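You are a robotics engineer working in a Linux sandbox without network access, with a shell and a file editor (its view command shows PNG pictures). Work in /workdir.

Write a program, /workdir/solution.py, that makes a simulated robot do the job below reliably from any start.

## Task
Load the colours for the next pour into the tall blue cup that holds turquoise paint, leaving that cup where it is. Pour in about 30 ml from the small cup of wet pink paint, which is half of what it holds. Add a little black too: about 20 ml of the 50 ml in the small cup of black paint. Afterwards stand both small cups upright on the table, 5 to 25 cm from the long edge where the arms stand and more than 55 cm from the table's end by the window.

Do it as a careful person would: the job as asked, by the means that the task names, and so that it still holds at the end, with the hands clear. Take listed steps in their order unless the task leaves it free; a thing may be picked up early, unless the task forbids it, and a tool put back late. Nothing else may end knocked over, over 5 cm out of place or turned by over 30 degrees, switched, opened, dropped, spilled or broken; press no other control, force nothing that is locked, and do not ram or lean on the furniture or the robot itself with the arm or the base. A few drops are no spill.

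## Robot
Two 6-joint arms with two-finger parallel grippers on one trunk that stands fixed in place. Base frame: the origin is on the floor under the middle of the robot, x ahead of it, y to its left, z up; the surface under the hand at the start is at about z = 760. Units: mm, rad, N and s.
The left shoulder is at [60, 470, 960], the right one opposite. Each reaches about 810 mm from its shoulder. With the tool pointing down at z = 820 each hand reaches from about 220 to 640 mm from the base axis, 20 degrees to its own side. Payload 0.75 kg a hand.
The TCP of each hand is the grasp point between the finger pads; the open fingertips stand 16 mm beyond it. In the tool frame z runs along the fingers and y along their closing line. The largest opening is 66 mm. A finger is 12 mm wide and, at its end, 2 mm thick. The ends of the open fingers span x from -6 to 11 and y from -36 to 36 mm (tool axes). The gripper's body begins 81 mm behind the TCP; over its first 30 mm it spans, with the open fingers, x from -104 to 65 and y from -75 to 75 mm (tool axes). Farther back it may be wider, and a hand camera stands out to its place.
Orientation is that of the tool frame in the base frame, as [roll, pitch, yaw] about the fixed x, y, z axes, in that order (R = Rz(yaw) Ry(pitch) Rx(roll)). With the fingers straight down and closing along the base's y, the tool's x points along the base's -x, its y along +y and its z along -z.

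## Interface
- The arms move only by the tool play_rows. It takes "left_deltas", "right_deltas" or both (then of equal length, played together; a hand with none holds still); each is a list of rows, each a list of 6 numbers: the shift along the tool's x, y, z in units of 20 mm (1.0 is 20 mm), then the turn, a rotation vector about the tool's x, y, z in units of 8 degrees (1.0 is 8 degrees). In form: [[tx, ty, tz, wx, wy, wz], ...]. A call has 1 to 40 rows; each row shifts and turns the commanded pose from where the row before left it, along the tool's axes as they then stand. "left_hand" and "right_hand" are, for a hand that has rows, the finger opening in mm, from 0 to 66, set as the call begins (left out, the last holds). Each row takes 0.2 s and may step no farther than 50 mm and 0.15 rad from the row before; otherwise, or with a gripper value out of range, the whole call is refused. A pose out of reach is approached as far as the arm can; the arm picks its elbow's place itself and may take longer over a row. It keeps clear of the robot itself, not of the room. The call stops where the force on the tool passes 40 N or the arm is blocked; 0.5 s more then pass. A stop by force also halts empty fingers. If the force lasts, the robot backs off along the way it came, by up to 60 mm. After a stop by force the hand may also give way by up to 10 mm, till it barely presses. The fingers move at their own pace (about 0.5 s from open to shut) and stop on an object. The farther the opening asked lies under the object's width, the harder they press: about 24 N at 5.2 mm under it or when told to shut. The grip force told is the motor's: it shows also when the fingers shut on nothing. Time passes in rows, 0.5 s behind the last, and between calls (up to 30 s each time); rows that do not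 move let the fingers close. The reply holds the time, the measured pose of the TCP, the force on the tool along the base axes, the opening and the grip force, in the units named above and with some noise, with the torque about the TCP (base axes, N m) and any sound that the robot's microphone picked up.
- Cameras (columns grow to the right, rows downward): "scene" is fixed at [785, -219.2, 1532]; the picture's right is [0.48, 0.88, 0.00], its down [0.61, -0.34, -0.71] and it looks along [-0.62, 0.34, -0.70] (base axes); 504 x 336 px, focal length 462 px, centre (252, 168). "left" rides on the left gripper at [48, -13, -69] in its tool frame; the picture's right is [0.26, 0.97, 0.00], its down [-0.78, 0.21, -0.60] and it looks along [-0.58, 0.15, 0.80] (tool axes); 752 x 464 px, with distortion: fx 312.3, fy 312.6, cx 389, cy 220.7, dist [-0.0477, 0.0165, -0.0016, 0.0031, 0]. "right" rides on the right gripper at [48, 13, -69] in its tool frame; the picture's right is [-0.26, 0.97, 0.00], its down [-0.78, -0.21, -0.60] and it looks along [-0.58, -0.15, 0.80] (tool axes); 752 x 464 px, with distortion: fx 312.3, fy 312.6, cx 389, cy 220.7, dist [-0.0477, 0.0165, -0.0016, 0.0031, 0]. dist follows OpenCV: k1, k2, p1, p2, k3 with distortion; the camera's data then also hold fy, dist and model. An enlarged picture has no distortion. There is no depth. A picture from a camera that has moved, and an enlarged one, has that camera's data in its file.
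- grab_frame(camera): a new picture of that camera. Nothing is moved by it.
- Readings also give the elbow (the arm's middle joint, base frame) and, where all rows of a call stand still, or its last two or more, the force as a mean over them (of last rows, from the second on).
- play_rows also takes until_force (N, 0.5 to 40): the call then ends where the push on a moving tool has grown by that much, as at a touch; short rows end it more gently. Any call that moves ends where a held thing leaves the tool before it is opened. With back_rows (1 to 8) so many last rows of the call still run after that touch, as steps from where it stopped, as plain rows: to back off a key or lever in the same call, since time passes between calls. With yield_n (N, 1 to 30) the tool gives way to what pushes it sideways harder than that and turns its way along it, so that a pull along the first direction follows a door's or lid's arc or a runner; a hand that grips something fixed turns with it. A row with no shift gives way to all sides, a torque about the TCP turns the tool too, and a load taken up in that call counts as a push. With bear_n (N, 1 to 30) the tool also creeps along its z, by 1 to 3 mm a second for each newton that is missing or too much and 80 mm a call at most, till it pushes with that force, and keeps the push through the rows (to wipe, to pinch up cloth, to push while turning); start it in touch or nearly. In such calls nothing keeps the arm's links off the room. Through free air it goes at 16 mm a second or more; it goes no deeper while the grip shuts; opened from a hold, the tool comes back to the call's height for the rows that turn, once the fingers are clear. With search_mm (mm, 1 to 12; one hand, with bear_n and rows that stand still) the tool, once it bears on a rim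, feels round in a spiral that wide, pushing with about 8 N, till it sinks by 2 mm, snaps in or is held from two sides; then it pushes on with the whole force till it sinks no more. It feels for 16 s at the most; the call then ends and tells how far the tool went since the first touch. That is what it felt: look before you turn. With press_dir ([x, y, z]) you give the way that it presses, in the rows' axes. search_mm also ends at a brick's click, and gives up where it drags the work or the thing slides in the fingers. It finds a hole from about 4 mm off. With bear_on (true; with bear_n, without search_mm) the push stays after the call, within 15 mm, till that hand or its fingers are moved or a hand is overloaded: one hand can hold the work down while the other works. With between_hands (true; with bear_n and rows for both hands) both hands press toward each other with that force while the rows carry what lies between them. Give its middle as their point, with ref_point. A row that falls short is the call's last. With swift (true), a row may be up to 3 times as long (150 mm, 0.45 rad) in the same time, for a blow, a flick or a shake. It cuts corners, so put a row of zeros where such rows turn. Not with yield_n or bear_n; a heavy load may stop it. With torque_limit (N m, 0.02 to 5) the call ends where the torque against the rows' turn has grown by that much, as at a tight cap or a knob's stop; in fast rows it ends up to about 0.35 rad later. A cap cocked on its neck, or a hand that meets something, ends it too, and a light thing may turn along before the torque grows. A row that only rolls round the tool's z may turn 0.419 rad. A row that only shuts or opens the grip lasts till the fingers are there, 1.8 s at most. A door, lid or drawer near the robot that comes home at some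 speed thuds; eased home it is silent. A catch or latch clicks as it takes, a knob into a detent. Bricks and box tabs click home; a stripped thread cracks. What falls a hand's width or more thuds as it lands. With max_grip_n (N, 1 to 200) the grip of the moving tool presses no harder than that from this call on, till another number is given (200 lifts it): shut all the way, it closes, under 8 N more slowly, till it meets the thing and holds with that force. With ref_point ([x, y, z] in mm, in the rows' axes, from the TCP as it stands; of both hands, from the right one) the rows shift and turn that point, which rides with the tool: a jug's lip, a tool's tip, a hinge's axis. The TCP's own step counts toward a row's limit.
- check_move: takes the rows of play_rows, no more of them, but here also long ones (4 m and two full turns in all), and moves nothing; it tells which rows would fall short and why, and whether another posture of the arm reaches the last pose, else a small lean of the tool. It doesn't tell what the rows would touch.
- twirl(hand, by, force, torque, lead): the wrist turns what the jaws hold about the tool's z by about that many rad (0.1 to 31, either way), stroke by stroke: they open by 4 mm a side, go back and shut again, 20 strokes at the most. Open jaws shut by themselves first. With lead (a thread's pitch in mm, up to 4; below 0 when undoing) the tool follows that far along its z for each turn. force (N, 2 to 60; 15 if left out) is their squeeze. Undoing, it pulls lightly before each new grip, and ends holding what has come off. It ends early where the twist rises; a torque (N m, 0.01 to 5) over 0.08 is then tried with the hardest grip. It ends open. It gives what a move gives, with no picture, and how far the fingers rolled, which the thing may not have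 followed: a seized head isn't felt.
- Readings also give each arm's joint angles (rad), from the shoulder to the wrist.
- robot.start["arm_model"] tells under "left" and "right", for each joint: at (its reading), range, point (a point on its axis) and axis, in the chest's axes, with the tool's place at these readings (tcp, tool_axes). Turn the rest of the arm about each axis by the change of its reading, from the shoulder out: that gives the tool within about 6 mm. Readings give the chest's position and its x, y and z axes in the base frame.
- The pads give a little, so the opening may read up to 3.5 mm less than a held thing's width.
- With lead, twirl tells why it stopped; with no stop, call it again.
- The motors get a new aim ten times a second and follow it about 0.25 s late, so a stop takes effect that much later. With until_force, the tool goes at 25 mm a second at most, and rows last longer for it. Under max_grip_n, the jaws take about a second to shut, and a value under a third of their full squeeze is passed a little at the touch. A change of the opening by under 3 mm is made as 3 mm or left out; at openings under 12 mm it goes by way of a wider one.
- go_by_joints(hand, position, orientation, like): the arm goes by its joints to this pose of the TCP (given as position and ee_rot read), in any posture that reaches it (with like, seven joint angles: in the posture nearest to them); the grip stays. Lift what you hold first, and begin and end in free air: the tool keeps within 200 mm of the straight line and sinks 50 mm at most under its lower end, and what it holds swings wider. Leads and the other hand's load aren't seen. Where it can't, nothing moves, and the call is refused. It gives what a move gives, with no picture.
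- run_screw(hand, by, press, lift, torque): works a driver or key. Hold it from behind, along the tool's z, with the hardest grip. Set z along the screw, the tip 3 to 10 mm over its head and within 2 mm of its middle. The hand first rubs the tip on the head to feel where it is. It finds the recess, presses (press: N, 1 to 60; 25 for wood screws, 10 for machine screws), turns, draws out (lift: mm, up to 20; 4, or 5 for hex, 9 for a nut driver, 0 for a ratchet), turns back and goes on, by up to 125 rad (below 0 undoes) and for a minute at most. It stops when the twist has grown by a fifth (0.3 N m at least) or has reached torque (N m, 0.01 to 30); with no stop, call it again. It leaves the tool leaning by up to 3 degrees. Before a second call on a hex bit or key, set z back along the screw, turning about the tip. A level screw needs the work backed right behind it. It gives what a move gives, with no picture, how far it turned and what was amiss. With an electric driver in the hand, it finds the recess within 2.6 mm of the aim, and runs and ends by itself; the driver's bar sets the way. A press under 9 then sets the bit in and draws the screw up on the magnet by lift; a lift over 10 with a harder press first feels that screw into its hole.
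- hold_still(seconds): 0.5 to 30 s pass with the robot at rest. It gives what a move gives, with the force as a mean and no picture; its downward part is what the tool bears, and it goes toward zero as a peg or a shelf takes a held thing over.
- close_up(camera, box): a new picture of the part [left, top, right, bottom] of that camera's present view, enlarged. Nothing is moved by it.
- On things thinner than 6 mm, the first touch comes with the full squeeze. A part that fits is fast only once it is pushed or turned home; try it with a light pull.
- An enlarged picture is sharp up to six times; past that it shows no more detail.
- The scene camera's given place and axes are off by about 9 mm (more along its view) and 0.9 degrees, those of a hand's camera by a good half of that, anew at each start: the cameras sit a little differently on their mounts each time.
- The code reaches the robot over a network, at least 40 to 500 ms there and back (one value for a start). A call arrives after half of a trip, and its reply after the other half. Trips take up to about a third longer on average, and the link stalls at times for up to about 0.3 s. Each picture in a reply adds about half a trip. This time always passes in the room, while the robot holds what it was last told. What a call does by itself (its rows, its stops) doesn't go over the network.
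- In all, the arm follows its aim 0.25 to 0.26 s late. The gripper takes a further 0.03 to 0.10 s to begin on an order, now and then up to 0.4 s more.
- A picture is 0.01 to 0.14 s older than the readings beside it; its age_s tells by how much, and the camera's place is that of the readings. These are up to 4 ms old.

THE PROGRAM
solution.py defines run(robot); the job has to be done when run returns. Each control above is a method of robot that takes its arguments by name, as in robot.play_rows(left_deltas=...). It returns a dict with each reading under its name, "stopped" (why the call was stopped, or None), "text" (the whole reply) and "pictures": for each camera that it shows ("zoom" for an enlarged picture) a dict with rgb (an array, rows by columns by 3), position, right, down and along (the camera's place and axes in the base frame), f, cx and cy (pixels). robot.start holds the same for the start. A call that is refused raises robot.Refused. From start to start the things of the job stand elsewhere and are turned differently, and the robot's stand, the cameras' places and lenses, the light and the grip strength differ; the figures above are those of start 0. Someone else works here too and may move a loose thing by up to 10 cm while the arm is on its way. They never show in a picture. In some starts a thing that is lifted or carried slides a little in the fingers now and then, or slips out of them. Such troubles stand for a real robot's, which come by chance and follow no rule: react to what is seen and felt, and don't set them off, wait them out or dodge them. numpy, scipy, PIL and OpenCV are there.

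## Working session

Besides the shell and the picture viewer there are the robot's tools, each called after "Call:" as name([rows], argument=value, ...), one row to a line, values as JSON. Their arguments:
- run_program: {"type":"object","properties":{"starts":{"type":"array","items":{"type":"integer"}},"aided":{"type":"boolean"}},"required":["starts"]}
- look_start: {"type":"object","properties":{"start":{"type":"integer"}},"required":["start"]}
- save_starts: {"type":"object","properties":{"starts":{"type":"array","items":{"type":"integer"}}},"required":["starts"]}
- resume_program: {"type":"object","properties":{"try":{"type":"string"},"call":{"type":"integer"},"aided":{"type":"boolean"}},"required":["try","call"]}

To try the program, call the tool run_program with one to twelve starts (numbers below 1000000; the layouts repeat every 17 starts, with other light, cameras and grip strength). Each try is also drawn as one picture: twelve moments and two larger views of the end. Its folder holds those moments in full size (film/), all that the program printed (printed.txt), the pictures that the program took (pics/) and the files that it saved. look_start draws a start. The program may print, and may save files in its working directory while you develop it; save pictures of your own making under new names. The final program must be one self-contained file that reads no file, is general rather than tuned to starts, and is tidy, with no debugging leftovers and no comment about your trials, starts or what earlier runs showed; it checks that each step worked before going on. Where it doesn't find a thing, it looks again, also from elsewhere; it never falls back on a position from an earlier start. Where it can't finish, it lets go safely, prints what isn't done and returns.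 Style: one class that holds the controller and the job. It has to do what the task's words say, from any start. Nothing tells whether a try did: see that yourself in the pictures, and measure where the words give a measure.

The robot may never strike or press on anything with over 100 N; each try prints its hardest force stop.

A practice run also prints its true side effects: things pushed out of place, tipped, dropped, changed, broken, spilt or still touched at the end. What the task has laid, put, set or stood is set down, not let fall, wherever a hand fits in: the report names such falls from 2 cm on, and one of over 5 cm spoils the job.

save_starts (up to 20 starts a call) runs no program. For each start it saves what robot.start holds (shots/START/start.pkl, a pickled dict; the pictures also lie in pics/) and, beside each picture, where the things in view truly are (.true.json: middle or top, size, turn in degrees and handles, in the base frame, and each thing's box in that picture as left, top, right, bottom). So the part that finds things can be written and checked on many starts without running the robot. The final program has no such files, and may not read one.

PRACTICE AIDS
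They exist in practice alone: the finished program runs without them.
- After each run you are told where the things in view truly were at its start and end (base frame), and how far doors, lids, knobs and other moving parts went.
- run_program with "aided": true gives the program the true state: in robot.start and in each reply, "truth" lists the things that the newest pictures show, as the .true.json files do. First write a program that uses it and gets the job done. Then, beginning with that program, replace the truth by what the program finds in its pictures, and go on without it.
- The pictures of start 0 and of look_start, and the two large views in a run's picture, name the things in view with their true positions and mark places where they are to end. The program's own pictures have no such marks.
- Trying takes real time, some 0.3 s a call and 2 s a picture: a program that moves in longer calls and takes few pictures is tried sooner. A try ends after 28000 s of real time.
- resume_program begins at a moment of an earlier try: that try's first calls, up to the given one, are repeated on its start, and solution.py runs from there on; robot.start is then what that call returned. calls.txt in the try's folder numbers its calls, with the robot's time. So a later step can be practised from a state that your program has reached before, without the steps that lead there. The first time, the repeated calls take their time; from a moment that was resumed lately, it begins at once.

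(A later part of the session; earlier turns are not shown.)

```bash
cd /workdir; cat dev/p2c_survey.py dev/p3_plan.py
```

```text
    # ------------------------------------------------------------------ the table

    def on_table(self, points):
        """Distances along the long edge, away from the window, and in from that edge."""
        return (points - self.table.origin) @ self.table.axes.T

    def from_table(self, places):
        return self.table.origin + np.asarray(places) @ self.table.axes

    def bare(self, view, patch):
        """Where the picture has the colour of the table top, which most of a patch of points lies on."""
        colours = np.log(self.blur(view.image, 1.0) + 6)
        light = colours.mean(-1)
        hue = np.stack([colours[..., 0] - colours[..., 2], colours[..., 1] - light], -1)
        pixels = self.project(view, patch)
        pixels = pixels[self.within(view, pixels)]
        pixels = pixels[np.abs(self.lookup(hue, pixels)).max(-1) < 0.3]
        if len(pixels) < 10:
            return np.zeros_like(light)
        lights = self.lookup(light, pixels)
        pixels = pixels[lights > np.percentile(lights, 90) - 0.25]
        darker = np.median(self.lookup(light, pixels)) - light
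        tinge = np.linalg.norm((hue - np.median(self.lookup(hue, pixels), 0)) * [1, 2], axis=-1)
        return (np.clip(3.5 - np.abs(darker) / 0.15, 0, 1) * np.clip(3 - tinge / 0.04, 0, 1)).astype(np.float32)

    def find_edge(self, view, rim):
        """Sets the table's long edge from the line between its top and the floor, on the robot's side of a cup."""
        foot = np.append(rim[:2], TABLE_Z)
        bare = self.bare(view, foot + self.grid(*[np.arange(-200, 201, 10.0)] * 2, [0]))
        best = (0.0, 0.0, 0.0)
        distances, spread = np.arange(-20, 520, 2.0), np.arange(-600, 601, 15.0)
        for angle in np.radians(np.arange(-70, 70.1, 0.5)):
            points = foot + self.grid(-distances, spread) @ self.heading([angle, angle + np.pi / 2])
            pixels = self.project(view, points).reshape(len(distances), -1, 2)
            seen, top = self.within(view, pixels), self.lookup(bare, pixels)
            inner, outer = slice(0, -20), slice(20, None)
            step = np.minimum(top[inner], top[7:-13]) - np.maximum(top[13:-7], top[outer])
            length = 15 * (np.maximum(step, -0.2) * seen[inner] * seen[outer]).sum(1)
            length = np.convolve(length, np.ones(5) / 5, "same")
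            best = max(best, (length.max(), angle, distances[length.argmax() + 10]))
        length, angle, distance = best
        if length > 150:
            self.table = SimpleNamespace(origin=foot - distance * self.heading(angle), end=None,
                                         axes=self.heading([angle + np.pi / 2, angle]))
        return length

    def lookout(self, along, hands):
        """Pictures from high over the table's edge, with the hand turned by these angles, as its fingers hide much."""
        offsets = self.grid(np.arange(-500, 501, 50.0), np.arange(-160, 101, 40.0))
        places = self.from_table(offsets + [along, 0])
        aim = self.from_table([along, 280]) - places
        axes = self.turn(2, np.arctan2(aim[:, 1], aim[:, 0])) @ self.turn(1, np.pi)
        places[:, 2] = LOOKOUT_Z
        options = []
        for hand in hands:
            ease = self.ease(SimpleNamespace(hand=hand, branch=1, kind=None), places[:, None], axes[:, None], False)
            merit = np.minimum(ease, 0.6) - np.hypot(*(offsets + [0, 80]).T) / 300
            options += [(merit[i], hand, i) for i in np.flatnonzero((ease > 0.2) & (places[:, 0] > 40))]
        for _, hand, i in sorted(options, reverse=True)[:40:8]:
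            try:
                self.make_way(hand)
                self.swing(hand, places[i], axes[i])
                return self.align(self.pan(hand, PANS))
            except self.Trouble as trouble:
                print(f"Looking from another place, as {trouble}.")
        return []

    def pan(self, hand, angles):
        place, axes = self.pose(hand)
        views = []
        for angle in angles:
            if angle:
                self.follow(hand, place, self.turn(2, angle) @ axes, spin=40.0)
            views.append(self.look(hand))
        return views

    def align(self, views):
        """Turns a hand's pictures so that the cups known already lie where they show them."""
        seen, known = list(0.03 * np.eye(3)), list(0.03 * np.eye(3))
        for view, kind in itertools.product(views, set(self.rims) - {"white"}):
            sight = self.rims[kind] - view.place
            sure, rim = self.spot(view, kind, self.rims[kind], 0.13 * (sight @ sight) / abs(sight[2]))
            if sure > SURE:
                seen.append(self.unit(rim - view.place))
                known.append(self.unit(sight))
        turn = Rotation.align_vectors(known, seen)[0]
        for view in views if turn.magnitude() < 0.16 else []:
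            view.axes = view.axes @ turn.as_matrix().T
        return views

    def find_cups(self, views, kinds):
        """Notes those of the cups that some picture shows clearly."""
        for kind in kinds:
            around = np.array([450.0, 0.0, TABLE_Z + CUPS[kind][2]])
            sure, rim = max((self.spot(view, kind, around, 850) for view in views), key=lambda s: s[0], default=(0, 0))
            if sure > SURE - 0.1 * (kind == "white"):
                self.rims[kind] = rim

    def front_strip(self):
        return self.from_table(self.grid(np.arange(-900, 601, 20.0), np.arange(30, 400, 20.0)))

    def find_end(self, view):
        """Sets the table's end by the window: the last line toward it with table top on its near side only."""
        bare = self.bare(view, self.front_strip())
        alongs, inwards = np.arange(-1500, -100, 3.0), np.arange(20, 700, 10.0)
        best = (0.0, 0.0)
        for skew in np.arange(-0.1, 0.101, 0.01):
            places = self.grid(alongs, inwards)
            places[:, 0] += skew * (places[:, 1] - 150)
            pixels = self.project(view, self.from_table(places)).reshape(len(alongs), -1, 2)
            seen = self.within(view, pixels)
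            top = self.lookup(bare, pixels) * seen
            length = 10 * (np.maximum(np.minimum(top[7:], top[5:-2]) - np.maximum(top[2:-5], top[:-7]), 0) * seen[:-7]).sum(1)
            beyond = np.array([top[max(i - 70, 0):i + 1].mean() for i in range(len(length))])
            length = np.convolve(length * np.clip(1 - 4 * beyond, 0, 1), np.ones(3) / 3, "same")
            best = max(best, (length.max(), alongs[length.argmax()] + 10.5))
        return best

    def map_clutter(self, views):
        """Takes for tall whatever no picture shows as table top, cloth or cup, if it is broader than a stir stick."""
        places = MAP_CORNER + MAP_CELL * self.grid(*map(np.arange, MAP_SHAPE))
        points = self.from_table(places)
        flat, hidden = places[:, 1] < 30, np.zeros(len(places), bool)
        for view in views:
            pixels, sight = self.project(view, points), view.place - points
            colours = self.blur(view.image, 0.8)
            cloth = ((colours[..., 2] > 1.75 * colours[..., 0]) & (colours[..., 2] > 1.4 * colours[..., 1]))
            seen = self.within(view, pixels) & (self.unit(sight)[:, 2] > 0.42)
            flat |= seen & self.lookup((self.bare(view, self.front_strip()) > 0.5) | cloth, pixels)
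            for kind, rim in self.rims.items():
                for height in np.linspace(0, CUPS[kind][2], 5):
                    passing = points + sight * height / sight[:, 2:]
                    hidden |= seen & (np.hypot(*(passing - rim)[:, :2].T) < CUPS[kind][0] + 8)
        flat, hidden = flat.reshape(MAP_SHAPE), hidden.reshape(MAP_SHAPE)
        disc = cv2.getStructuringElement(cv2.MORPH_ELLIPSE, (9, 9))
        tall = cv2.morphologyEx((~flat & ~hidden).astype(np.uint8), cv2.MORPH_OPEN, disc)
        tall |= cv2.dilate(tall, disc, iterations=2) & hidden & ~flat
        self.clutter = MAP_CELL * cv2.distanceTransform(1 - tall, cv2.DIST_L2, 5)
        self.debug = flat, hidden, tall

    # ------------------------------------------------------------------ planning

    @staticmethod
    def hand_balls(opening):
        """The gripper as balls in the tool frame: x, y, z, radius. The fingers come first."""
        finger = [(1, 12, 5), (5, -5, 9), (10, -28, 14), (16, -52, 20), (14, -72, 20)]
        balls = [(PAD_MIDDLE, side * (opening / 2 + out), z, r) for side in (-1, 1) for out, z, r in finger]
        balls += [(x, y, -96, 20) for x in (-18, 25) for y in (-57, -20, 20, 57)]
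        balls += [(48, 0, -82, 24), (-82, -10, -104, 26), (-82, 10, -104, 26), (-45, 0, -130, 28),
                  (0, 0, -140, 40), (0, 0, -WRIST, 40)]
        return np.array(balls, float)

    def cup_balls(self, grip):
        """The held cup's wall as small balls in the tool frame."""
        top, foot, height = CUPS[grip.kind]
        share, angle = self.grid(np.linspace(0, 1, 4), np.arange(12) * np.pi / 6).T
        wall = (top + (foot - top) * share)[:, None] * self.heading(angle) - np.outer(share * height, UP)
        return np.column_stack([(wall - grip.place) @ grip.axes, np.ones(len(wall))])

    def planned_grip(self, kind, hand, slope, branch):
        """A grip: the tool's place and axes in the cup's frame, whose origin is the rim's middle."""
        c, s = np.cos(slope), np.sin(slope)
        axes = np.array([[s, 0, c], [0, -1, 0], [c, 0, -s]])
        return SimpleNamespace(kind=kind, hand=hand, branch=branch, axes=axes, width=None,
                               place=np.array([GRIP_PAST_MIDDLE, 0, -GRIP_DEPTH]) - PAD_MIDDLE * axes[:, 0])

    @staticmethod
    def holding(grip, rims, frames):
        """Tool poses that put the cup's rim and frame there."""
        places = rims + frames @ grip.place
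        return places, np.broadcast_to(frames @ grip.axes, places.shape + (3,))

    def room(self, points, radii, ignore):
        """How far these balls stay from the robot's stand, the cups and the clutter."""
        gap = np.linalg.norm(np.maximum(np.maximum(STAND[0] - points, points - STAND[1]), 0), axis=-1)
        posts = [(rim, CUPS[kind][0]) for kind, rim in self.rims.items() if kind not in ignore]
        posts += [(shoulder, 100.0) for shoulder in self.shoulder.values()]
        for top, radius in posts:
            aside = np.hypot(points[..., 0] - top[0], points[..., 1] - top[1]) - radius
            gap = np.minimum(gap, np.hypot(np.maximum(aside, 0), np.maximum(points[..., 2] - top[2], 0)))
        if self.clutter is not None:
            aside = self.lookup(self.clutter, (self.on_table(points) - MAP_CORNER)[..., ::-1] / MAP_CELL)
            gap = np.minimum(gap, np.hypot(aside, np.maximum(points[..., 2] - TABLE_Z - CLUTTER_HEIGHT, 0)))
        return (gap - radii).min(-1)

    def ease(self, grip, places, axes, loaded, ignore=()):
        """How comfortable paths (..., poses) are: under 0 impossible, 1 with room to spare everywhere."""
        q = self.inverse(grip.hand, places, axes, grip.branch)
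        free = np.minimum(q - self.limits[0], self.limits[1] - q).min(-1)
        ease = np.minimum((free - 0.08) / 0.35, (np.abs(q[..., 4]) - 0.18) / 0.35)
        ease = np.minimum(ease, (q[..., 2] - LEAN - 0.25) / 0.5).min(-1)
        ease = np.where(np.abs(np.diff(q, axis=-2)).max((-1, -2), initial=0) > 1.6, -1.0, ease)
        possible = ease > 0
        balls = np.vstack([self.hand_balls(54), self.cup_balls(grip)]) if loaded else self.hand_balls(OPEN)
        places, axes = places[possible], axes[possible]
        wrist = places - WRIST * axes[..., 2]
        elbow = self.forward(grip.hand, q[possible])[2]
        forearm = wrist[..., None, :] + np.array([[0.2], [0.4], [0.6]]) * (elbow - wrist)[..., None, :]
        points = np.concatenate([places[..., None, :] + balls[:, :3] @ np.swapaxes(axes, -1, -2), forearm], -2)
        gap = self.room(points, np.append(balls[:, 3], [30] * 3), (grip.kind, *ignore)).min(-1)
        ease[possible] = np.minimum(ease[possible], np.maximum((gap - 6) / 30, -0.5))
        return np.minimum(ease, 1 + 0.1 * (ease - 1))

    def approach(self, grip, rim, yaw):
        """Poses of the open hand on its way to a standing cup, from high over it to round it."""
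        frames = self.turn(2, yaw)[..., None, :, :]
        stages = np.array([[-15, 0, 270], [-15, 0, 150], [-20, 0, 56], [-30, 0, 4], [0, 0, 0]], float)
        places, axes = self.holding(grip, rim[..., None, :] + (frames @ stages[..., None])[..., 0], frames)
        reach = (places - WRIST * axes[..., 2] - self.shoulder[grip.hand])[..., 0, :]
        out = np.linalg.norm(reach[..., :2], axis=-1, keepdims=True)
        excess = np.maximum(out - np.sqrt(550**2 - reach[..., 2:]**2), 0)
        places[..., 0, :2] -= reach[..., :2] / out * excess
        return places, axes

    def carry(self, grip, start, yaw, end, end_yaw):
        """Poses that take an upright cup from one place and yaw to another at carrying height."""
        share = np.linspace(0, 1, 9)
        rims = start + share[:, None] * (end - start)
        rims[:, 2] = TABLE_Z + CARRY_HEIGHT + CUPS[grip.kind][2]
        turned = (end_yaw - yaw + np.pi) % (2 * np.pi) - np.pi
        return self.holding(grip, rims, self.turn(2, yaw + share * turned))

    def pouring(self, grip, blue, yaw, side, tilts):
        """Poses that tilt the cup over the blue one; side is the lip's angle in the cup's frame."""
        lip = CUPS[grip.kind][0] * self.heading(side)
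        balls = np.vstack([self.hand_balls(54), self.cup_balls(grip)])
        frames = self.turn(1, TILTS) @ self.turn(2, -side)
        points = (grip.place + balls[:, :3] @ grip.axes.T - lip) @ np.swapaxes(frames, 1, 2)
        aside = np.maximum(np.hypot(points[..., 0] + LIP_PAST_MIDDLE, points[..., 1]) - CUPS["blue"][0] - 5, 0)
        over = (balls[:, 3] + POUR_GAP)**2 - aside**2
        heights = np.where(over > 0, np.sqrt(np.abs(over)) - points[..., 2], 0).max(1)
        heights = np.interp(tilts, TILTS, np.maximum.accumulate(heights[::-1])[::-1])
        way = np.asarray(yaw + side)[..., None]
        frames = self.turn(2, way) @ self.turn(1, tilts) @ self.turn(2, -side)
        lips = blue + LIP_PAST_MIDDLE * self.heading(way) + heights[:, None] * UP
        return self.holding(grip, lips - frames @ lip, frames)

    def peeking(self, grip, blue, yaw):
        return self.pouring(grip, blue + 15 * UP, yaw, PEEK_SIDE[grip.hand], PEEK_TILTS)

    def plan_pour(self, grip, rim, yaws, merits):
        """The best way to pour from a cup taken up at one of these yaws: merit, yaw, pouring yaw, side."""
        blue, options = self.rims["blue"], []
        turns = np.radians(np.arange(-180, 180, 5))
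        peek = self.ease(grip, *self.peeking(grip, blue, turns), True, ["blue"])
        turns, peek = turns[peek > 0], peek[peek > 0]
        if not len(turns):
            return None
        for side in np.radians([-120, -105, -90, -75, -45, -30, -15, 0, 15, 30, 45, 75, 90, 105, 120]):
            ease = np.minimum(self.ease(grip, *self.pouring(grip, blue, turns, side, TILTS), True, ["blue"]), 2 * peek)
            for i, j in itertools.product(np.flatnonzero(merits > 0), np.flatnonzero(ease > 0)):
                turned = abs((turns[j] - yaws[i] + np.pi) % (2 * np.pi) - np.pi)
                worst = min(merits[i], ease[j])
                merit = np.sqrt(worst) + 0.1 * (merits[i] + ease[j]) - 0.05 * turned - 0.1 * abs(side)
                options.append((merit, worst, yaws[i], turns[j], side))
        best = None
        for merit, worst, yaw, turn, side in sorted(options, reverse=True)[:400]:
            if best and merit <= best[0]:
                break
            places, axes = self.carry(grip, rim, yaw, blue - CUPS[grip.kind][0] * self.heading(turn + side), turn)
            ease = self.ease(grip, places[None], axes[None], True)[0]
            if ease > 0:
                merit -= max(np.sqrt(worst) - np.sqrt(ease), 0)
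                best = max(best or (-np.inf,), (merit, yaw, turn, side))
        return best

    def plan_pick(self, kind):
        """The best grip and yaw for taking up a cup in order to pour from it."""
        rim, plans = self.rims[kind], []
        yaws = np.radians(np.arange(-180, 180, 7.5))
        for hand, slope, branch in itertools.product(self.shoulder, (46, 52, 58), (1, -1)):
            grip = self.planned_grip(kind, hand, np.radians(slope), branch)
            merits = self.ease(grip, *self.approach(grip, rim, yaws), False)
            plan = self.plan_pour(grip, rim, yaws, merits) if merits.max() > 0 else None
            if plan:
                plans.append((plan[0] - 0.01 * abs(slope - 52), grip, *plan[1:]))
        if not plans:
            raise self.Trouble(f"no hand can take the {kind} cup and pour from it")
        return max(plans, key=lambda plan: plan[0])

    def plan_place(self, grip):
        """The best free place and yaw for standing the held cup where it is wanted."""
        rim, frame = self.held(grip)
        yaw, home = self.yaw_of(frame), self.rims[grip.kind]
        least = self.table.end + FROM_END
        options = self.grid(least + np.arange(30, 700, 20.0), np.arange(FROM_EDGE[0] + 25, FROM_EDGE[1] - 24, 15.0),
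                            yaw + np.radians(np.arange(-165, 166, 15)))
        rims = self.from_table(options[:, :2])
        rims[:, 2] = home[2]
        nearest = np.min([np.hypot(*(rims - other)[:, :2].T) - CUPS[kind][0]
                          for kind, other in self.rims.items() if kind != grip.kind], 0) - CUPS[grip.kind][0]
        merit = (0.6 * np.minimum((options[:, 0] - least) / 80, 1) + 0.4 * np.minimum(nearest / 70, 1)
                 + 0.4 * np.minimum((100 - np.abs(options[:, 1] - np.mean(FROM_EDGE))) / 50, 1)
                 - np.linalg.norm(rims - home, axis=1) / 2000 - 0.06 * np.abs(options[:, 2] - yaw))
        rims, yaws, merit = rims[nearest > 25], options[nearest > 25, 2], merit[nearest > 25]
        ease = self.ease(grip, *self.approach(grip, rims, yaws), False)
        best = None
        for i in np.argsort(-merit - np.sqrt(np.clip(ease, 0, 1)) + 9 * (ease <= 0))[:200]:
            places, axes = self.carry(grip, rim, yaw, rims[i], yaws[i])
            worst = min(ease[i], self.ease(grip, places[None], axes[None], True, ["blue"])[0], 1)
            if worst > 0 and (best is None or merit[i] + np.sqrt(worst) > best[0]):
                best = (merit[i] + np.sqrt(worst), rims[i], yaws[i])
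        return best
```

```bash
cd /workdir; cat dev/p4_job.py; cat harness.py; cat dev/ed.py dev/build.sh dev/f.py dev/gauge.py
```

```text
    # ------------------------------------------------------------------ finding things

    def survey(self):
        """Finds the cups, the table's edge and end, and what stands in the way."""
        views = [self.view(self.robot.start["pictures"]["scene"], "scene")]
        for hand in (*self.shoulder, None):
            self.find_cups(views, [kind for kind in ("blue", "pink") if kind not in self.rims])
            for view, rim in itertools.product(views, list(self.rims.values())):
                if self.table is None:
                    self.find_edge(view, rim)
            if self.table is not None or hand is None:
                break
            self.park(hand)
            views += [self.look("scene"), *self.pan(hand, PANS)]
        if self.table is None:
            raise self.Trouble("the table's long edge wasn't found")
        views += self.lookout(0, self.shoulder)
        self.find_cups(views, [kind for kind in CUPS if kind not in self.rims])
        views += self.search()
        nearest = min(self.on_table(rim)[0] for rim in self.rims.values())
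        for toward in (300, 450, 150):
            more = self.lookout(nearest - toward, self.shoulder)
            views += more
            length, end = max(map(self.find_end, more), default=(0, 0))
            if length > 200:
                self.table.end = end
                break
        self.map_clutter(views)

    def search(self):
        """Looks from more and more places until the three cups of the job are known. Returns the pictures."""
        views = []
        for along in (None, 0, -250, 250, -500, 500):
            if {"blue", *AMOUNTS} <= set(self.rims):
                break
            views += [self.look("scene")] if along is None else self.lookout(along, self.shoulder)
            self.find_cups(views[-len(PANS):], [kind for kind in CUPS if kind not in self.rims])
        missing = {"blue", *AMOUNTS} - set(self.rims)
        if missing:
            raise self.Trouble(f"no standing {' or '.join(sorted(missing))} cup was found")
        return views

    def notice_moves(self):
        """Notes the cups that the scene camera now shows somewhere else."""
        view = self.look("scene")
        for kind in ("blue", *AMOUNTS):
            if self.grip is None or kind != self.grip.kind:
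                sure, rim = self.spot(view, kind, self.rims[kind], 140)
                self.log("scene", kind, sure, rim - self.rims[kind])
                if sure > SURE + 0.05 and np.linalg.norm(rim - self.rims[kind]) > MOVED:
                    self.rims[kind] = rim

    def note(self, kind, rim):
        """Notes where a hand finds a cup. A small difference comes from the cameras, and moves all that they saw."""
        shift = rim - self.rims[kind]
        if np.hypot(*shift[:2]) > MOVED:
            shift[:2] = 0
        self.shift += shift
        self.table.origin += shift
        self.rims = {other: rim if other == kind else known + shift for other, known in self.rims.items()}

    # ------------------------------------------------------------------ taking a cup

    def hover(self, kind):
        """Brings a hand over a cup, planning anew if it has been moved. Returns the grip, its yaw and the rim."""
        for _ in range(3):
            _, grip, yaw, *_ = self.plan_pick(kind)
            self.log("plan", kind, grip.hand, grip.branch, np.degrees([yaw, *_]))
            self.make_way(grip.hand)
            places, axes = self.approach(grip, self.rims[kind], yaw)
            self.swing(grip.hand, places[0], axes[0], grip.branch)
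            self.grip, grip.yaw = grip, yaw
            sure, rim = self.spot(self.look(grip.hand), kind, self.rims[kind], 150)
            self.log("high", sure, rim - self.rims[kind])
            if sure < SURE or np.linalg.norm(rim - self.rims[kind]) < 1.5 * MOVED:
                self.follow(grip.hand, places[1], axes[1])
                view = self.look(grip.hand)
                sure, rim = self.spot(view, kind, self.rims[kind], 130)
                self.log("low", sure, rim - self.rims[kind])
                if sure < SURE:
                    raise self.Trouble(f"the {kind} cup isn't where it was")
                if np.linalg.norm(rim - self.rims[kind]) < 1.5 * MOVED:
                    return grip, yaw, self.fit_rim(view, kind, rim, np.eye(3), 10)[0]
            self.withdraw()
            self.rims[kind] = rim
        raise self.Trouble(f"the {kind} cup keeps moving")

    def read_standing(self, grip, rim, span):
        """Measures the standing cup under the open hand, and by it how the hand truly leans."""
        hand, frame = grip.hand, self.turn(2, self.yaw_of(self.held(grip)[1]))
        view = self.look(hand)
        cup = self.read_cup(view, grip.kind, rim, frame, span, standing=True)
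        if cup is None:
            raise self.Trouble(f"the {grip.kind} cup doesn't stand under the hand")
        self.show("standing", view, cup, rim)
        lean = cup.frame @ frame.T
        if cup.sure > 0.4 and lean[2, 2] > 0.98:
            place = self.pose(hand)[0]
            self.level[hand] = lean.T @ self.level[hand]
            cup.rim = place + (cup.rim - place) @ lean
        return cup

    def take(self, kind):
        """Grips a standing cup and lifts it."""
        self.notice_moves()
        grip, yaw, rim = self.hover(kind)
        hand = grip.hand
        places, axes = self.approach(grip, rim, yaw)
        self.follow(hand, places[2], axes[2], speed=70.0)
        rim = self.read_standing(grip, rim, 16).rim
        places, axes = self.approach(grip, rim, yaw)
        self.follow(hand, places[3], axes[3], speed=50.0)
        self.settle(hand, places[3], axes[3])
        for _ in range(4):
            places, axes = self.approach(grip, rim, yaw)
            self.follow(hand, places[4], axes[4], speed=30.0)
            rim, _, seen = self.fit_rim(self.look(hand), kind, rim, np.eye(3), 12)
            self.log("at cup", self.held(grip)[0] - rim, seen)
            if seen < 0.4:
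                raise self.Trouble(f"the {kind} cup isn't between the fingers")
            if np.linalg.norm(self.held(grip)[0] - rim) < 4:
                break
        cup = self.read_cup(self.look(hand), kind, rim, self.turn(2, yaw), 6, standing=True); self.show("open", None, cup, rim)
        self.note(kind, rim)
        self.squeeze(grip)
        self.regard(grip, rim, self.turn(2, yaw))
        self.measure(grip)
        self.follow(hand, *self.holding(grip, rim + 15 * UP, self.turn(2, yaw)), speed=25.0)
        self.measure(grip)
        places, axes = self.carry(grip, rim, yaw, rim, yaw)
        self.follow(hand, places[0], axes[0], speed=60.0)

    def squeeze(self, grip):
        """Shuts the fingers on the cup."""
        self.fingers(grip.hand, 0, rows=7)
        width = self.state[grip.hand + "_width"]
        self.log("shut", width, self.state[grip.hand + "_gripper_force"])
        if width < 2 * CUPS[grip.kind][1] - 4:
            raise self.Trouble(f"the fingers didn't get the {grip.kind} cup")
        grip.width = width
        if FIXED:
            self.fingers(grip.hand, width - 1.5, rows=3)

    def regard(self, grip, rim, frame):
        """Notes how the cup sits in the hand."""
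        place, axes = self.pose(grip.hand)
        grip.place, grip.axes = (place - rim) @ frame, frame.T @ axes

    def measure(self, grip):
        """Looks into the upright held cup. Notes where it has slid to, and returns its millilitres."""
        rim, frame = self.held(grip)
        for _ in range(3):
            view = self.look(grip.hand)
            cup = self.read_cup(view, grip.kind, rim, frame, 13, standing=False)
            self.show("held", view, cup, rim)
            if cup is not None and cup.sure > 0.35:
                slid = np.linalg.norm(cup.rim - rim) > 2.5
                self.regard(grip, cup.rim, cup.frame if slid else frame)
                if FIXED and self.state[grip.hand + "_gripper_force"] < 5:
                    self.squeeze(grip)
                return cup.paint
            self.wait(1.5)
        raise self.Trouble(f"the {grip.kind} cup isn't seen clearly in the fingers")

    # ------------------------------------------------------------------ pouring

    def lacking(self, kind):
        return AMOUNTS[kind] - self.poured[kind]

    def go_to_blue(self, grip):
        """Carries the cup over the blue one. Returns the yaw and the side to pour at."""
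        self.notice_moves()
        rim, frame = self.held(grip)
        yaw = self.yaw_of(frame)
        plan = self.plan_pour(grip, rim, np.array([yaw]), np.ones(1))
        if plan is None:
            raise self.Trouble("the blue cup is out of this grip's reach")
        _, _, turn, side = plan
        self.log("pour plan", plan[0], np.degrees(plan[1:]))
        over = self.rims["blue"] - CUPS[grip.kind][0] * self.heading(turn + side)
        self.follow(grip.hand, *self.carry(grip, rim, yaw, over, turn))
        return turn, side

    def peek(self, grip, yaw):
        """Leans the cup to see where the blue one is now."""
        places, axes = self.peeking(grip, self.rims["blue"], yaw)
        self.follow(grip.hand, places, axes, speed=60.0, spin=20.0)
        view = self.look(grip.hand)
        blue = self.blue_beside(grip, view)
        self.show_blue(view, blue)
        self.follow(grip.hand, places[::-1], axes[::-1], speed=60.0, spin=20.0)
        return blue

    def tip(self, grip, yaw, side, begins, tilt):
        """Tilts the cup to where the paint begins to run, gently on to the full tilt, and back upright."""
        def way(start, end):
            return self.pouring(grip, self.rims["blue"], yaw, side, np.linspace(start, end, 7))

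        before = min(begins, tilt) - np.radians(8)
        self.follow(grip.hand, *way(0, before), speed=60.0, spin=20.0)
        rim, frame = self.held(grip)
        self.log("lip err", self.pose(grip.hand)[0] - way(0, before)[0][-1])
        found, _, seen = self.fit_rim(self.look(grip.hand), grip.kind, rim, frame, 6)
        self.log("before", found - rim, seen)
        steady = seen > 0.4 and np.linalg.norm(found - rim) < 3
        if steady:
            self.follow(grip.hand, *way(before, tilt), speed=40.0, spin=8.0)
            self.wait(2.0)
            self.at_tilt(grip, tilt, way(0, tilt)[0][-1])
        reached = np.arccos(self.held(grip)[1][2, 2])
        self.follow(grip.hand, *way(reached, 0), speed=60.0, spin=20.0)
        return reached if steady else None

    def pour(self, grip):
        """Pours in rounds, each aimed by what the one before has left in the cup."""
        kind = grip.kind
        self.held_at_first.setdefault(kind, self.measure(grip))
        goal = self.held_at_first[kind] - AMOUNTS[kind]
        extra, over = -np.radians(2), None
        for _ in range(9):
            if over is None:
                over = self.go_to_blue(grip)
            blue = self.peek(grip, over[0])
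            if blue is None:
                raise self.Trouble("the blue cup isn't under the hand")
            moved = np.linalg.norm(blue - self.rims["blue"]) > MOVED
            self.note("blue", blue)
            if moved:
                over = None
                continue
            paint = self.measure(grip)
            reached = self.tip(grip, *over, self.tilt_keeping(kind, paint) + extra, self.tilt_keeping(kind, goal) + extra)
            self.wait(1.0)
            left = self.measure(grip)
            self.poured[kind] = self.held_at_first[kind] - left
            self.log("round", kind, "poured", self.poured[kind], "extra", np.degrees(extra))
            if self.lacking(kind) < CLOSE_ENOUGH:
                return
            if reached is not None:
                extra = np.clip(reached - self.tilt_keeping(kind, left), extra + np.radians(0.7), extra + np.radians(5))
        raise self.Trouble(f"the {kind} paint didn't run as it should")

    # ------------------------------------------------------------------ setting a cup down

    def put_down(self, grip):
        """Stands the upright held cup where it is wanted, or else back where it stood."""
        hand = grip.hand
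        start, frame = self.held(grip)
        plan = self.plan_place(grip) if self.table.end is not None else None
        rim, yaw = plan[1:] if plan else (self.rims[grip.kind], grip.yaw)
        self.log("place", plan[0], self.on_table(rim) - [self.table.end, 0], np.degrees(yaw))
        self.follow(hand, *self.carry(grip, start, self.yaw_of(frame), rim, yaw))
        frame = self.turn(2, yaw)
        self.follow(hand, *self.holding(grip, rim + 30 * UP, frame), speed=70.0)
        try:
            self.measure(grip)
        except self.Trouble as trouble:
            print(f"Setting the cup down by feel, as {trouble}.")
        for below in (7, 13, 19):
            self.follow(hand, *self.holding(grip, rim + np.outer([8 - below, -below], UP), frame), speed=15.0)
            self.log("down", self.held(grip)[0] - rim, self.state[hand + "_ft_force"], self.state[hand + "_width"])
            if self.held(grip)[0][2] > rim[2] - below + 3:
                break
        self.rims[grip.kind] = np.append(self.held(grip)[0][:2], rim[2])
        self.withdraw(check=True)

    def withdraw(self, check=False):
        """Opens the hand and backs it up out of the cups' way."""
        grip = self.grip
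        if self.state[grip.hand + "_width"] < OPEN - 1:
            self.fingers(grip.hand, OPEN)
        grip.width = None
        rim, frame = self.held(grip)
        rim[2] = min(rim[2], self.rims[grip.kind][2] + 20)
        places, axes = self.approach(grip, rim, self.yaw_of(frame))
        for stage in (3, 2, 1, 0):
            if places[stage, 2] > self.pose(grip.hand)[0][2] - 3:
                self.follow(grip.hand, places[stage], axes[stage], speed=40.0 if stage > 1 else 100.0)
            if check and stage == 2:
                self.rims[grip.kind] = self.read_standing(grip, rim, 16).rim
        self.grip = None

    def recover(self):
        """After trouble: stands a cup that is still held on the table, and takes the hand away."""
        grip = self.grip
        if grip is None:
            return
        if grip.width and self.state[grip.hand + "_width"] > 2 * CUPS[grip.kind][1] - 4:
            rim, frame = self.held(grip)
            upright = self.onto(frame[:, 2], UP) @ frame
            rim[2] = TABLE_Z + CARRY_HEIGHT + CUPS[grip.kind][2]
            self.follow(grip.hand, *self.holding(grip, rim, upright), speed=60.0)
            self.put_down(grip)
        else:
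            self.withdraw()

    # ------------------------------------------------------------------ the job

    def in_place(self, kind):
        along, inward = self.on_table(self.rims[kind])
        return (self.table.end is not None and along - self.table.end > FROM_END + 15
                and FROM_EDGE[0] + 10 < inward < FROM_EDGE[1] - 10)

    def load(self, kind):
        """Takes a cup, pours what is still lacking and stands it in its place, trying again after trouble."""
        for _ in range(5):
            try:
                self.recover()
                self.search()
                self.take(kind)
                if self.lacking(kind) >= CLOSE_ENOUGH:
                    self.pour(self.grip)
                self.put_down(self.grip)
                return
            except self.Trouble as trouble:
                print(f"Trying again, as {trouble}.")
        raise self.Trouble(f"the {kind} cup gave trouble too often")

    def work(self):
        try:
            self.survey()
            self.log("survey", self.table.end, *[self.on_table(r) for r in self.rims.values()])
            for kind in AMOUNTS:
                self.load(kind)
            for hand in self.shoulder:
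                self.park(hand)
            self.notice_moves()
        except self.Trouble as trouble:
            print(f"Giving up, as {trouble}.")
            self.recover()
        print(self.poured, [self.in_place(kind) for kind in AMOUNTS])

    def log(self, *words):
        pass

    show = show_blue = at_tilt = log
def sub(path,a,b,n=1):
    path='/workdir/dev/'+path;s=open(path).read();assert s.count(a)>=1,(path,a);open(path,'w').write(s.replace(a,b) if n==0 else s.replace(a,b,n))
def between(path,a,b,new):
    path='/workdir/dev/'+path;s=open(path).read();i=s.index(a);k=s.index(b,i) if b else len(s);open(path,'w').write(s[:i]+new+s[k:])
cd /workdir/dev; cat p0_head.py p1_arm.py $(ls p2*.py 2>/dev/null) p3_plan.py $(ls p4*.py 2>/dev/null) > core.py
import sys;sys.path.insert(0,'/workdir/dev')
from harness import *
run=glob.glob(f'/workdir/runs/{sys.argv[1]}*')[0];cols=int(sys.argv[2]);w=int(sys.argv[3]);lo,hi=map(int,sys.argv[4:6])
fs=[f for f in sorted(glob.glob(run+'/fit*.???')) if lo<=int(f[-7:-4])<=hi]
montage([cv2.imread(f) for f in fs],cols,w,labels=[f[-7:-4] for f in fs])
import sys;sys.path.insert(0,'/workdir/dev')
from harness import *
def level(j,z,rim):
    rim,_,seen=j.fit_rim(z,'blue',rim,np.eye(3),5)
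    opt=j.grid(*[np.arange(-12,12.1,.6)]*2,np.arange(40,100,.5));f=j.edge_field(z,1.5,1.)
    best=[]
    for d in np.arange(40,100,.5):
        sh=j.grid(*[np.arange(-12,12.1,.6)]*2,[0]);e=rim+j.shore('blue',d,[0,0],64);px=j.project(z,e);mv=j.project(z,e.mean(0)+sh)-j.project(z,e.mean(0))
        nx,ny=j.normals(px).T;ed=j.lookup(f,px+mv[:,None]);sc=(ed[...,0]*(nx*nx-ny*ny)+ed[...,1]*2*nx*ny).mean(-1);best.append((sc.max(),d,sh[sc.argmax()]))
    top=max(b[0] for b in best);_,d,sh=[b for i,b in enumerate(best[1:-1],1) if b[0]>.85*top and b[0]>=best[i-1][0] and b[0]>=best[i+1][0]][0]
    circle=j.ring(np.zeros(3),44.,128);sm=j.blur(z.image,1.)
    lp=lambda x:[x[:3]+c@j.leaning(x[3:5]).T for c in (circle,j.shore('blue',x[5],[0,0],128))]
    st=np.array([*rim,0,0,d]);x,h=j.fit_loops(z,[sm,sm],lp,st,np.array([5,5,5,.1,.1,3]),(3,2,2),[lp(st)[0],lp(st)[1]+sh])
    return j.volume('blue',x[5]),lp(x),h
if __name__=='__main__':
    ims=[];lab=[]
    for run in sorted(sum((glob.glob(f'/workdir/runs/{a}') for a in sys.argv[1:]),[])):
        j=PaintLoader(SimpleNamespace(start=load(run)[0][3]));V=[]
        for tag,z,rim in items(run+'/blue.pkl'):
            v,lp,h=level(j,z,rim);V.append(v);ims.append(draw(j,z,[(lp[0][::3],(0,255,255)),(lp[1][::3],(0,255,0))])[:,140:610]);lab.append(f'{run[-3:]} {tag} {v:.1f}')
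        print(run[-12:],fmt(np.array(V)),fmt(np.diff(V)) if len(V)>1 else '')
    montage(ims,3 if len(ims)<7 else 6,620 if len(ims)<7 else 320,labels=lab)cat: harness.py: No such file or directory
```

```bash
cd /workdir; cat dev/harness.py; cat solution.py; cat dev/q.sh; ls tmp shots | head -100; cat tmp/pl.py; cat tmp/u4.py
```

```text
import sys,glob,pickle,json;sys.path.insert(0,'/workdir/dev')
import numpy as np,cv2
from core import *
from exp import Log,load
NAMES={'pink':'used cup with dried pink paint','black':'small paint cup','blue':'blue rinsing cup','white':'white mixing cup'}
def note(T,r):
    for t in r.get('truth',[]): T[t['name']]=t
def true_rim(T,k):
    return np.array(T[NAMES[k]]['centre'],float)+UP*CUPS[k][2]/2
def true_table(T):
    e=T['table front edge'];a=np.radians(e['yaw']+90);n=np.array([np.cos(a),np.sin(a),0]);t=np.cross(UP,n)
    return SimpleNamespace(origin=np.array(e['top'])-135*n-1150*t,axes=np.array([t,n]),end=0.)
def with_pics(run):
    """log entries with rgb restored"""
    run=glob.glob(f'/workdir/runs/{run}*')[0] if not run.startswith('/') else run
    L=load(run);fs=[f for f in sorted(glob.glob(run+'/pics/*.png')) if not f.split('/')[-1].startswith('000')];i=0
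    for n,name,kw,d in L:
        for c,p in d['pictures'].items():
            if n==0: f=f'{run}/pics/000_{c}.png'
            else: f=fs[i];i+=1;assert f.endswith(c+'.png'),(f,c)
            p['rgb']=cv2.imread(f)[...,::-1].copy();p['file']=f
        if not d['pictures']: del d['pictures']
    return L
def draw(j,v,curves,k=1):
    im=cv2.resize(np.ascontiguousarray(np.clip(v.image[...,::-1],0,255).astype(np.uint8)),None,fx=k,fy=k,interpolation=cv2.INTER_CUBIC)
    for X,col in curves:
        for u in j.project(v,X).reshape(-1,2):
            cv2.circle(im,tuple(int(x) for x in (u+.5)*k),1,col,-1)
    return im
def montage(ims,cols,w,path='/workdir/tmp/a.png',labels=None):
    hh=max(int(w*i.shape[0]/i.shape[1]) for i in ims);o=[]
    for n,im in enumerate(ims):
        if im.ndim==2: im=np.dstack([im]*3)
        im=cv2.resize(im,(w,int(w*im.shape[0]/im.shape[1])),interpolation=cv2.INTER_AREA);t=np.zeros((hh,w,3),np.uint8);t[:len(im)]=im
        cv2.putText(t,str(labels[n] if labels else n),(4,18),0,.6,(0,255,255),2);o.append(t)
    while len(o)%cols:o.append(o[0]*0)
    cv2.imwrite(path,np.vstack([np.hstack(o[i:i+cols]) for i in range(0,len(o),cols)]))
def fmt(w):
    if isinstance(w,(float,np.floating)): return '%.2f'%w
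    if isinstance(w,np.ndarray): return np.array2string(w,precision=2 if np.abs(w).max()<2 else 1,suppress_small=True)
    return str(w)
class Dev(PaintLoader):
    def __init__(s,robot):
        s.T={};note(s.T,robot.start);super().__init__(Log(robot));s.saved=0
    def act(s,name,**kw):
        r=super().act(name,**kw);note(s.T,r);return r
    def log(s,*w): print(s.robot.n,s.state['clock'],*[fmt(x) for x in w])
    def truth(s,k):
        t=s.T.get(NAMES[k]);return (np.array(t['centre']),t['tilt']) if t else None
    def zoom(s,cam,P,mm):
        v=s.view(s.robot.start['pictures']['scene'],'scene') if cam=='scene' else s.look(cam)
        u=s.project(v,P);k=mm*v.focal[0]/np.linalg.norm(P-v.place);h,w=v.image.shape[:2]
        return s.act('close_up',camera=cam,box=[int(x) for x in (max(0,u[0]-1.5*k),max(0,u[1]-k),min(w,u[0]+1.5*k),min(h,u[1]+k))])
    def save(s,v,curves):
        cv2.imwrite(f'fit{s.robot.n:03d}.jpg',draw(s,v,curves))
    def read_cup(s,view,kind,rim,frame,span,standing):
        s.last=view
        pickle.dump((s.robot.n,SimpleNamespace(**{**vars(view),'image':view.image.astype(np.uint8)}),kind,rim,frame,span,standing,s.truth(kind)),open('cups.pkl','ab'))
        return super().read_cup(view,kind,rim,frame,span,standing)
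    def show(s,tag,v,cup,rim):
        g=s.grip;h=g.hand
        if cup is None: s.log(tag,'NOT SEEN');s.save(s.last,[]);return
        loops,opt,hits,x=s.debug;t=s.truth(g.kind)
        s.log(tag,'ml %.1f sure %.2f'%(cup.paint,cup.sure),hits,'moved',(cup.rim-rim)@cup.frame,'lean',np.degrees(x[3:5]),'ov %.3f %.3f'%(x[6],x[7]),'w %.1f F %.1f'%(s.state[h+'_width'],s.state[h+'_gripper_force']),*(['true tilt',t[1],'err',cup.rim-cup.frame[:,2]*CUPS[g.kind][2]/2-t[0]] if t else []))
        s.save(s.last,[(loops[0][::2],(0,255,255)),(loops[1][::2],(0,255,0))])
    def show_blue(s,v,b):
        s.log('blue',None if b is None else b-s.rims['blue'],*(['err',b-true_rim(s.T,'blue')] if b is not None and s.truth('blue') else []))
        s.save(v,[(s.ring(b,44,72),(0,255,255))] if b is not None else [])
    def at_tilt(s,g,tilt,P):
        v=s.look(g.hand);rim,fr=s.held(g);t=s.truth(g.kind)
        s.log('tilt %.1f read %.1f'%(np.degrees(tilt),np.degrees(np.arccos(fr[2,2]))),'true',t and t[1],'pos',s.pose(g.hand)[0]-P,*(['off blue',(rim-fr[:,2]*CUPS[g.kind][2]/2-t[0])-(s.rims['blue']-true_rim(s.T,'blue'))] if t else []))
        s.save(v,[(rim+s.ring(np.zeros(3),CUPS[g.kind][0],48)@fr.T,(0,255,255)),(s.ring(s.rims['blue'],44,72),(0,255,0))])
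    def gauge(s,tag):
        """close pictures into the blue cup"""
        best=None;yaws=np.radians(np.arange(-180,180,10.))
        for h in s.shoulder:
            g=s.planned_grip('blue',h,np.radians(55),1);P,A=s.approach(g,s.rims['blue'],yaws);P=P[:,[0,2]];A=A[:,[0,2]];P[:,0,2]-=60;P[:,1,2]+=8
            e=s.ease(g,P,A,False);i=e.argmax()
            if best is None or e[i]>best[0]: best=(e[i],h,P[i],A[i])
        e,h,P,A=best
        if e<=0: return
        s.make_way(h);s.swing(h,P[0],A[0]);s.follow(h,P[1],A[1],speed=60);v=s.look(h)
        rim=s.spot(v,'blue',s.rims['blue'],120)[1];rim=s.fit_rim(v,'blue',rim,np.eye(3),10)[0];z=s.enlarge(h,v,rim,52)
        pickle.dump((tag,z,rim),open('blue.pkl','ab'));s.follow(h,P[0],A[0])
    def load(s,kind):
        if GAUGE and kind=='pink': s.gauge('before')
        super().load(kind)
        if GAUGE: s.wait(8);s.gauge(kind)
GAUGE=True
def items(f):
    f=open(f,'rb')
    while True:
        try: yield pickle.load(f)
        except EOFError: return
import sys;sys.path.insert(0,'/workdir/dev')
import harness,core
def run(robot):
    core.FIXED=False
    harness.Dev(robot).work()
ls -d /workdir/runs/* | tail -${1:-12} | xargs -n1 basename | tr '\n' ' '
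shots:
0
1
10
11
12
13
14
15
16
2
3
4
5
6
7
8
9

tmp:
a.png
b.png
best.py
cam.py
feas.py
fing.py
fr.py
geo.py
lefts.png
mont.py
mont2.py
pl.py
rights.png
scenes0.png
scenes1.png
t1.py
t2.py
t3.py
t4.py
t5.py
t6.py
t7.py
t8.py
t9.py
tips.py
tr.py
tri.py
u1.py
u2.py
u3.py
u4.py
import sys,time;sys.path.insert(0,'dev');sys.path.insert(0,'tmp')
from core import *
from feas import truth
import pickle
for i in range(17):
    s=pickle.load(open(f'shots/{i}/start.pkl','rb'));j=PaintLoader(SimpleNamespace(start=s))
    for k,c in zip(('pink','black','blue'),truth(i)): j.rims[k]=np.array([c[0],c[1],760+CUPS[k][2]])
    for k in ('pink','black'):
        t=time.time();P=j.plan_pick(k)
        print(i,k,'%.1fs'%(time.time()-t),[(round(float(m),2),g.hand[0],round(np.degrees(np.arcsin(g.axes[0,0]))),g.branch,*[round(np.degrees(v)) for v in a]) for m,g,*a in P[:2]])
import sys,time;sys.path.insert(0,'/workdir/dev')
from harness import *
L=with_pics('010');j=PaintLoader(SimpleNamespace(start=L[0][3]));j.mount['left']=np.array([-5.3,2.3,9.]);ims=[]
for n,nm,kw,d in L:
    j.state.update(d)
    if n in (28,31,35,56,58,62,83,86,90,111,113,117):
        kind='pink' if n<70 else 'black';g=j.planned_grip(kind,'left',np.radians(52),1);g.place[2]-=6;g.place[0]-=5 if n<100 else 10
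        rim,fr=j.held(g);j.level['left']=j.onto(fr[:,2],UP)@j.level['left'];rim,fr=j.held(g)
        v=j.view(d['pictures']['left'],'left');t=time.time();c=j.read_cup(v,kind,rim,fr,13,False)
        if c is None: print(n,None);continue
        loops,opt,hits,x=j.debug;print(n,'%.1f %.2f'%(c.paint,c.sure),fmt(hits),fmt((c.rim-rim)@fr),fmt(np.degrees(x[3:5])),'%.3f %.1fs'%(x[6],time.time()-t))
        ims.append(draw(j,v,[(loops[0][::2],(0,255,255)),(loops[1][::2],(0,255,0))])[:,130:650])
montage(ims,4,500)
```

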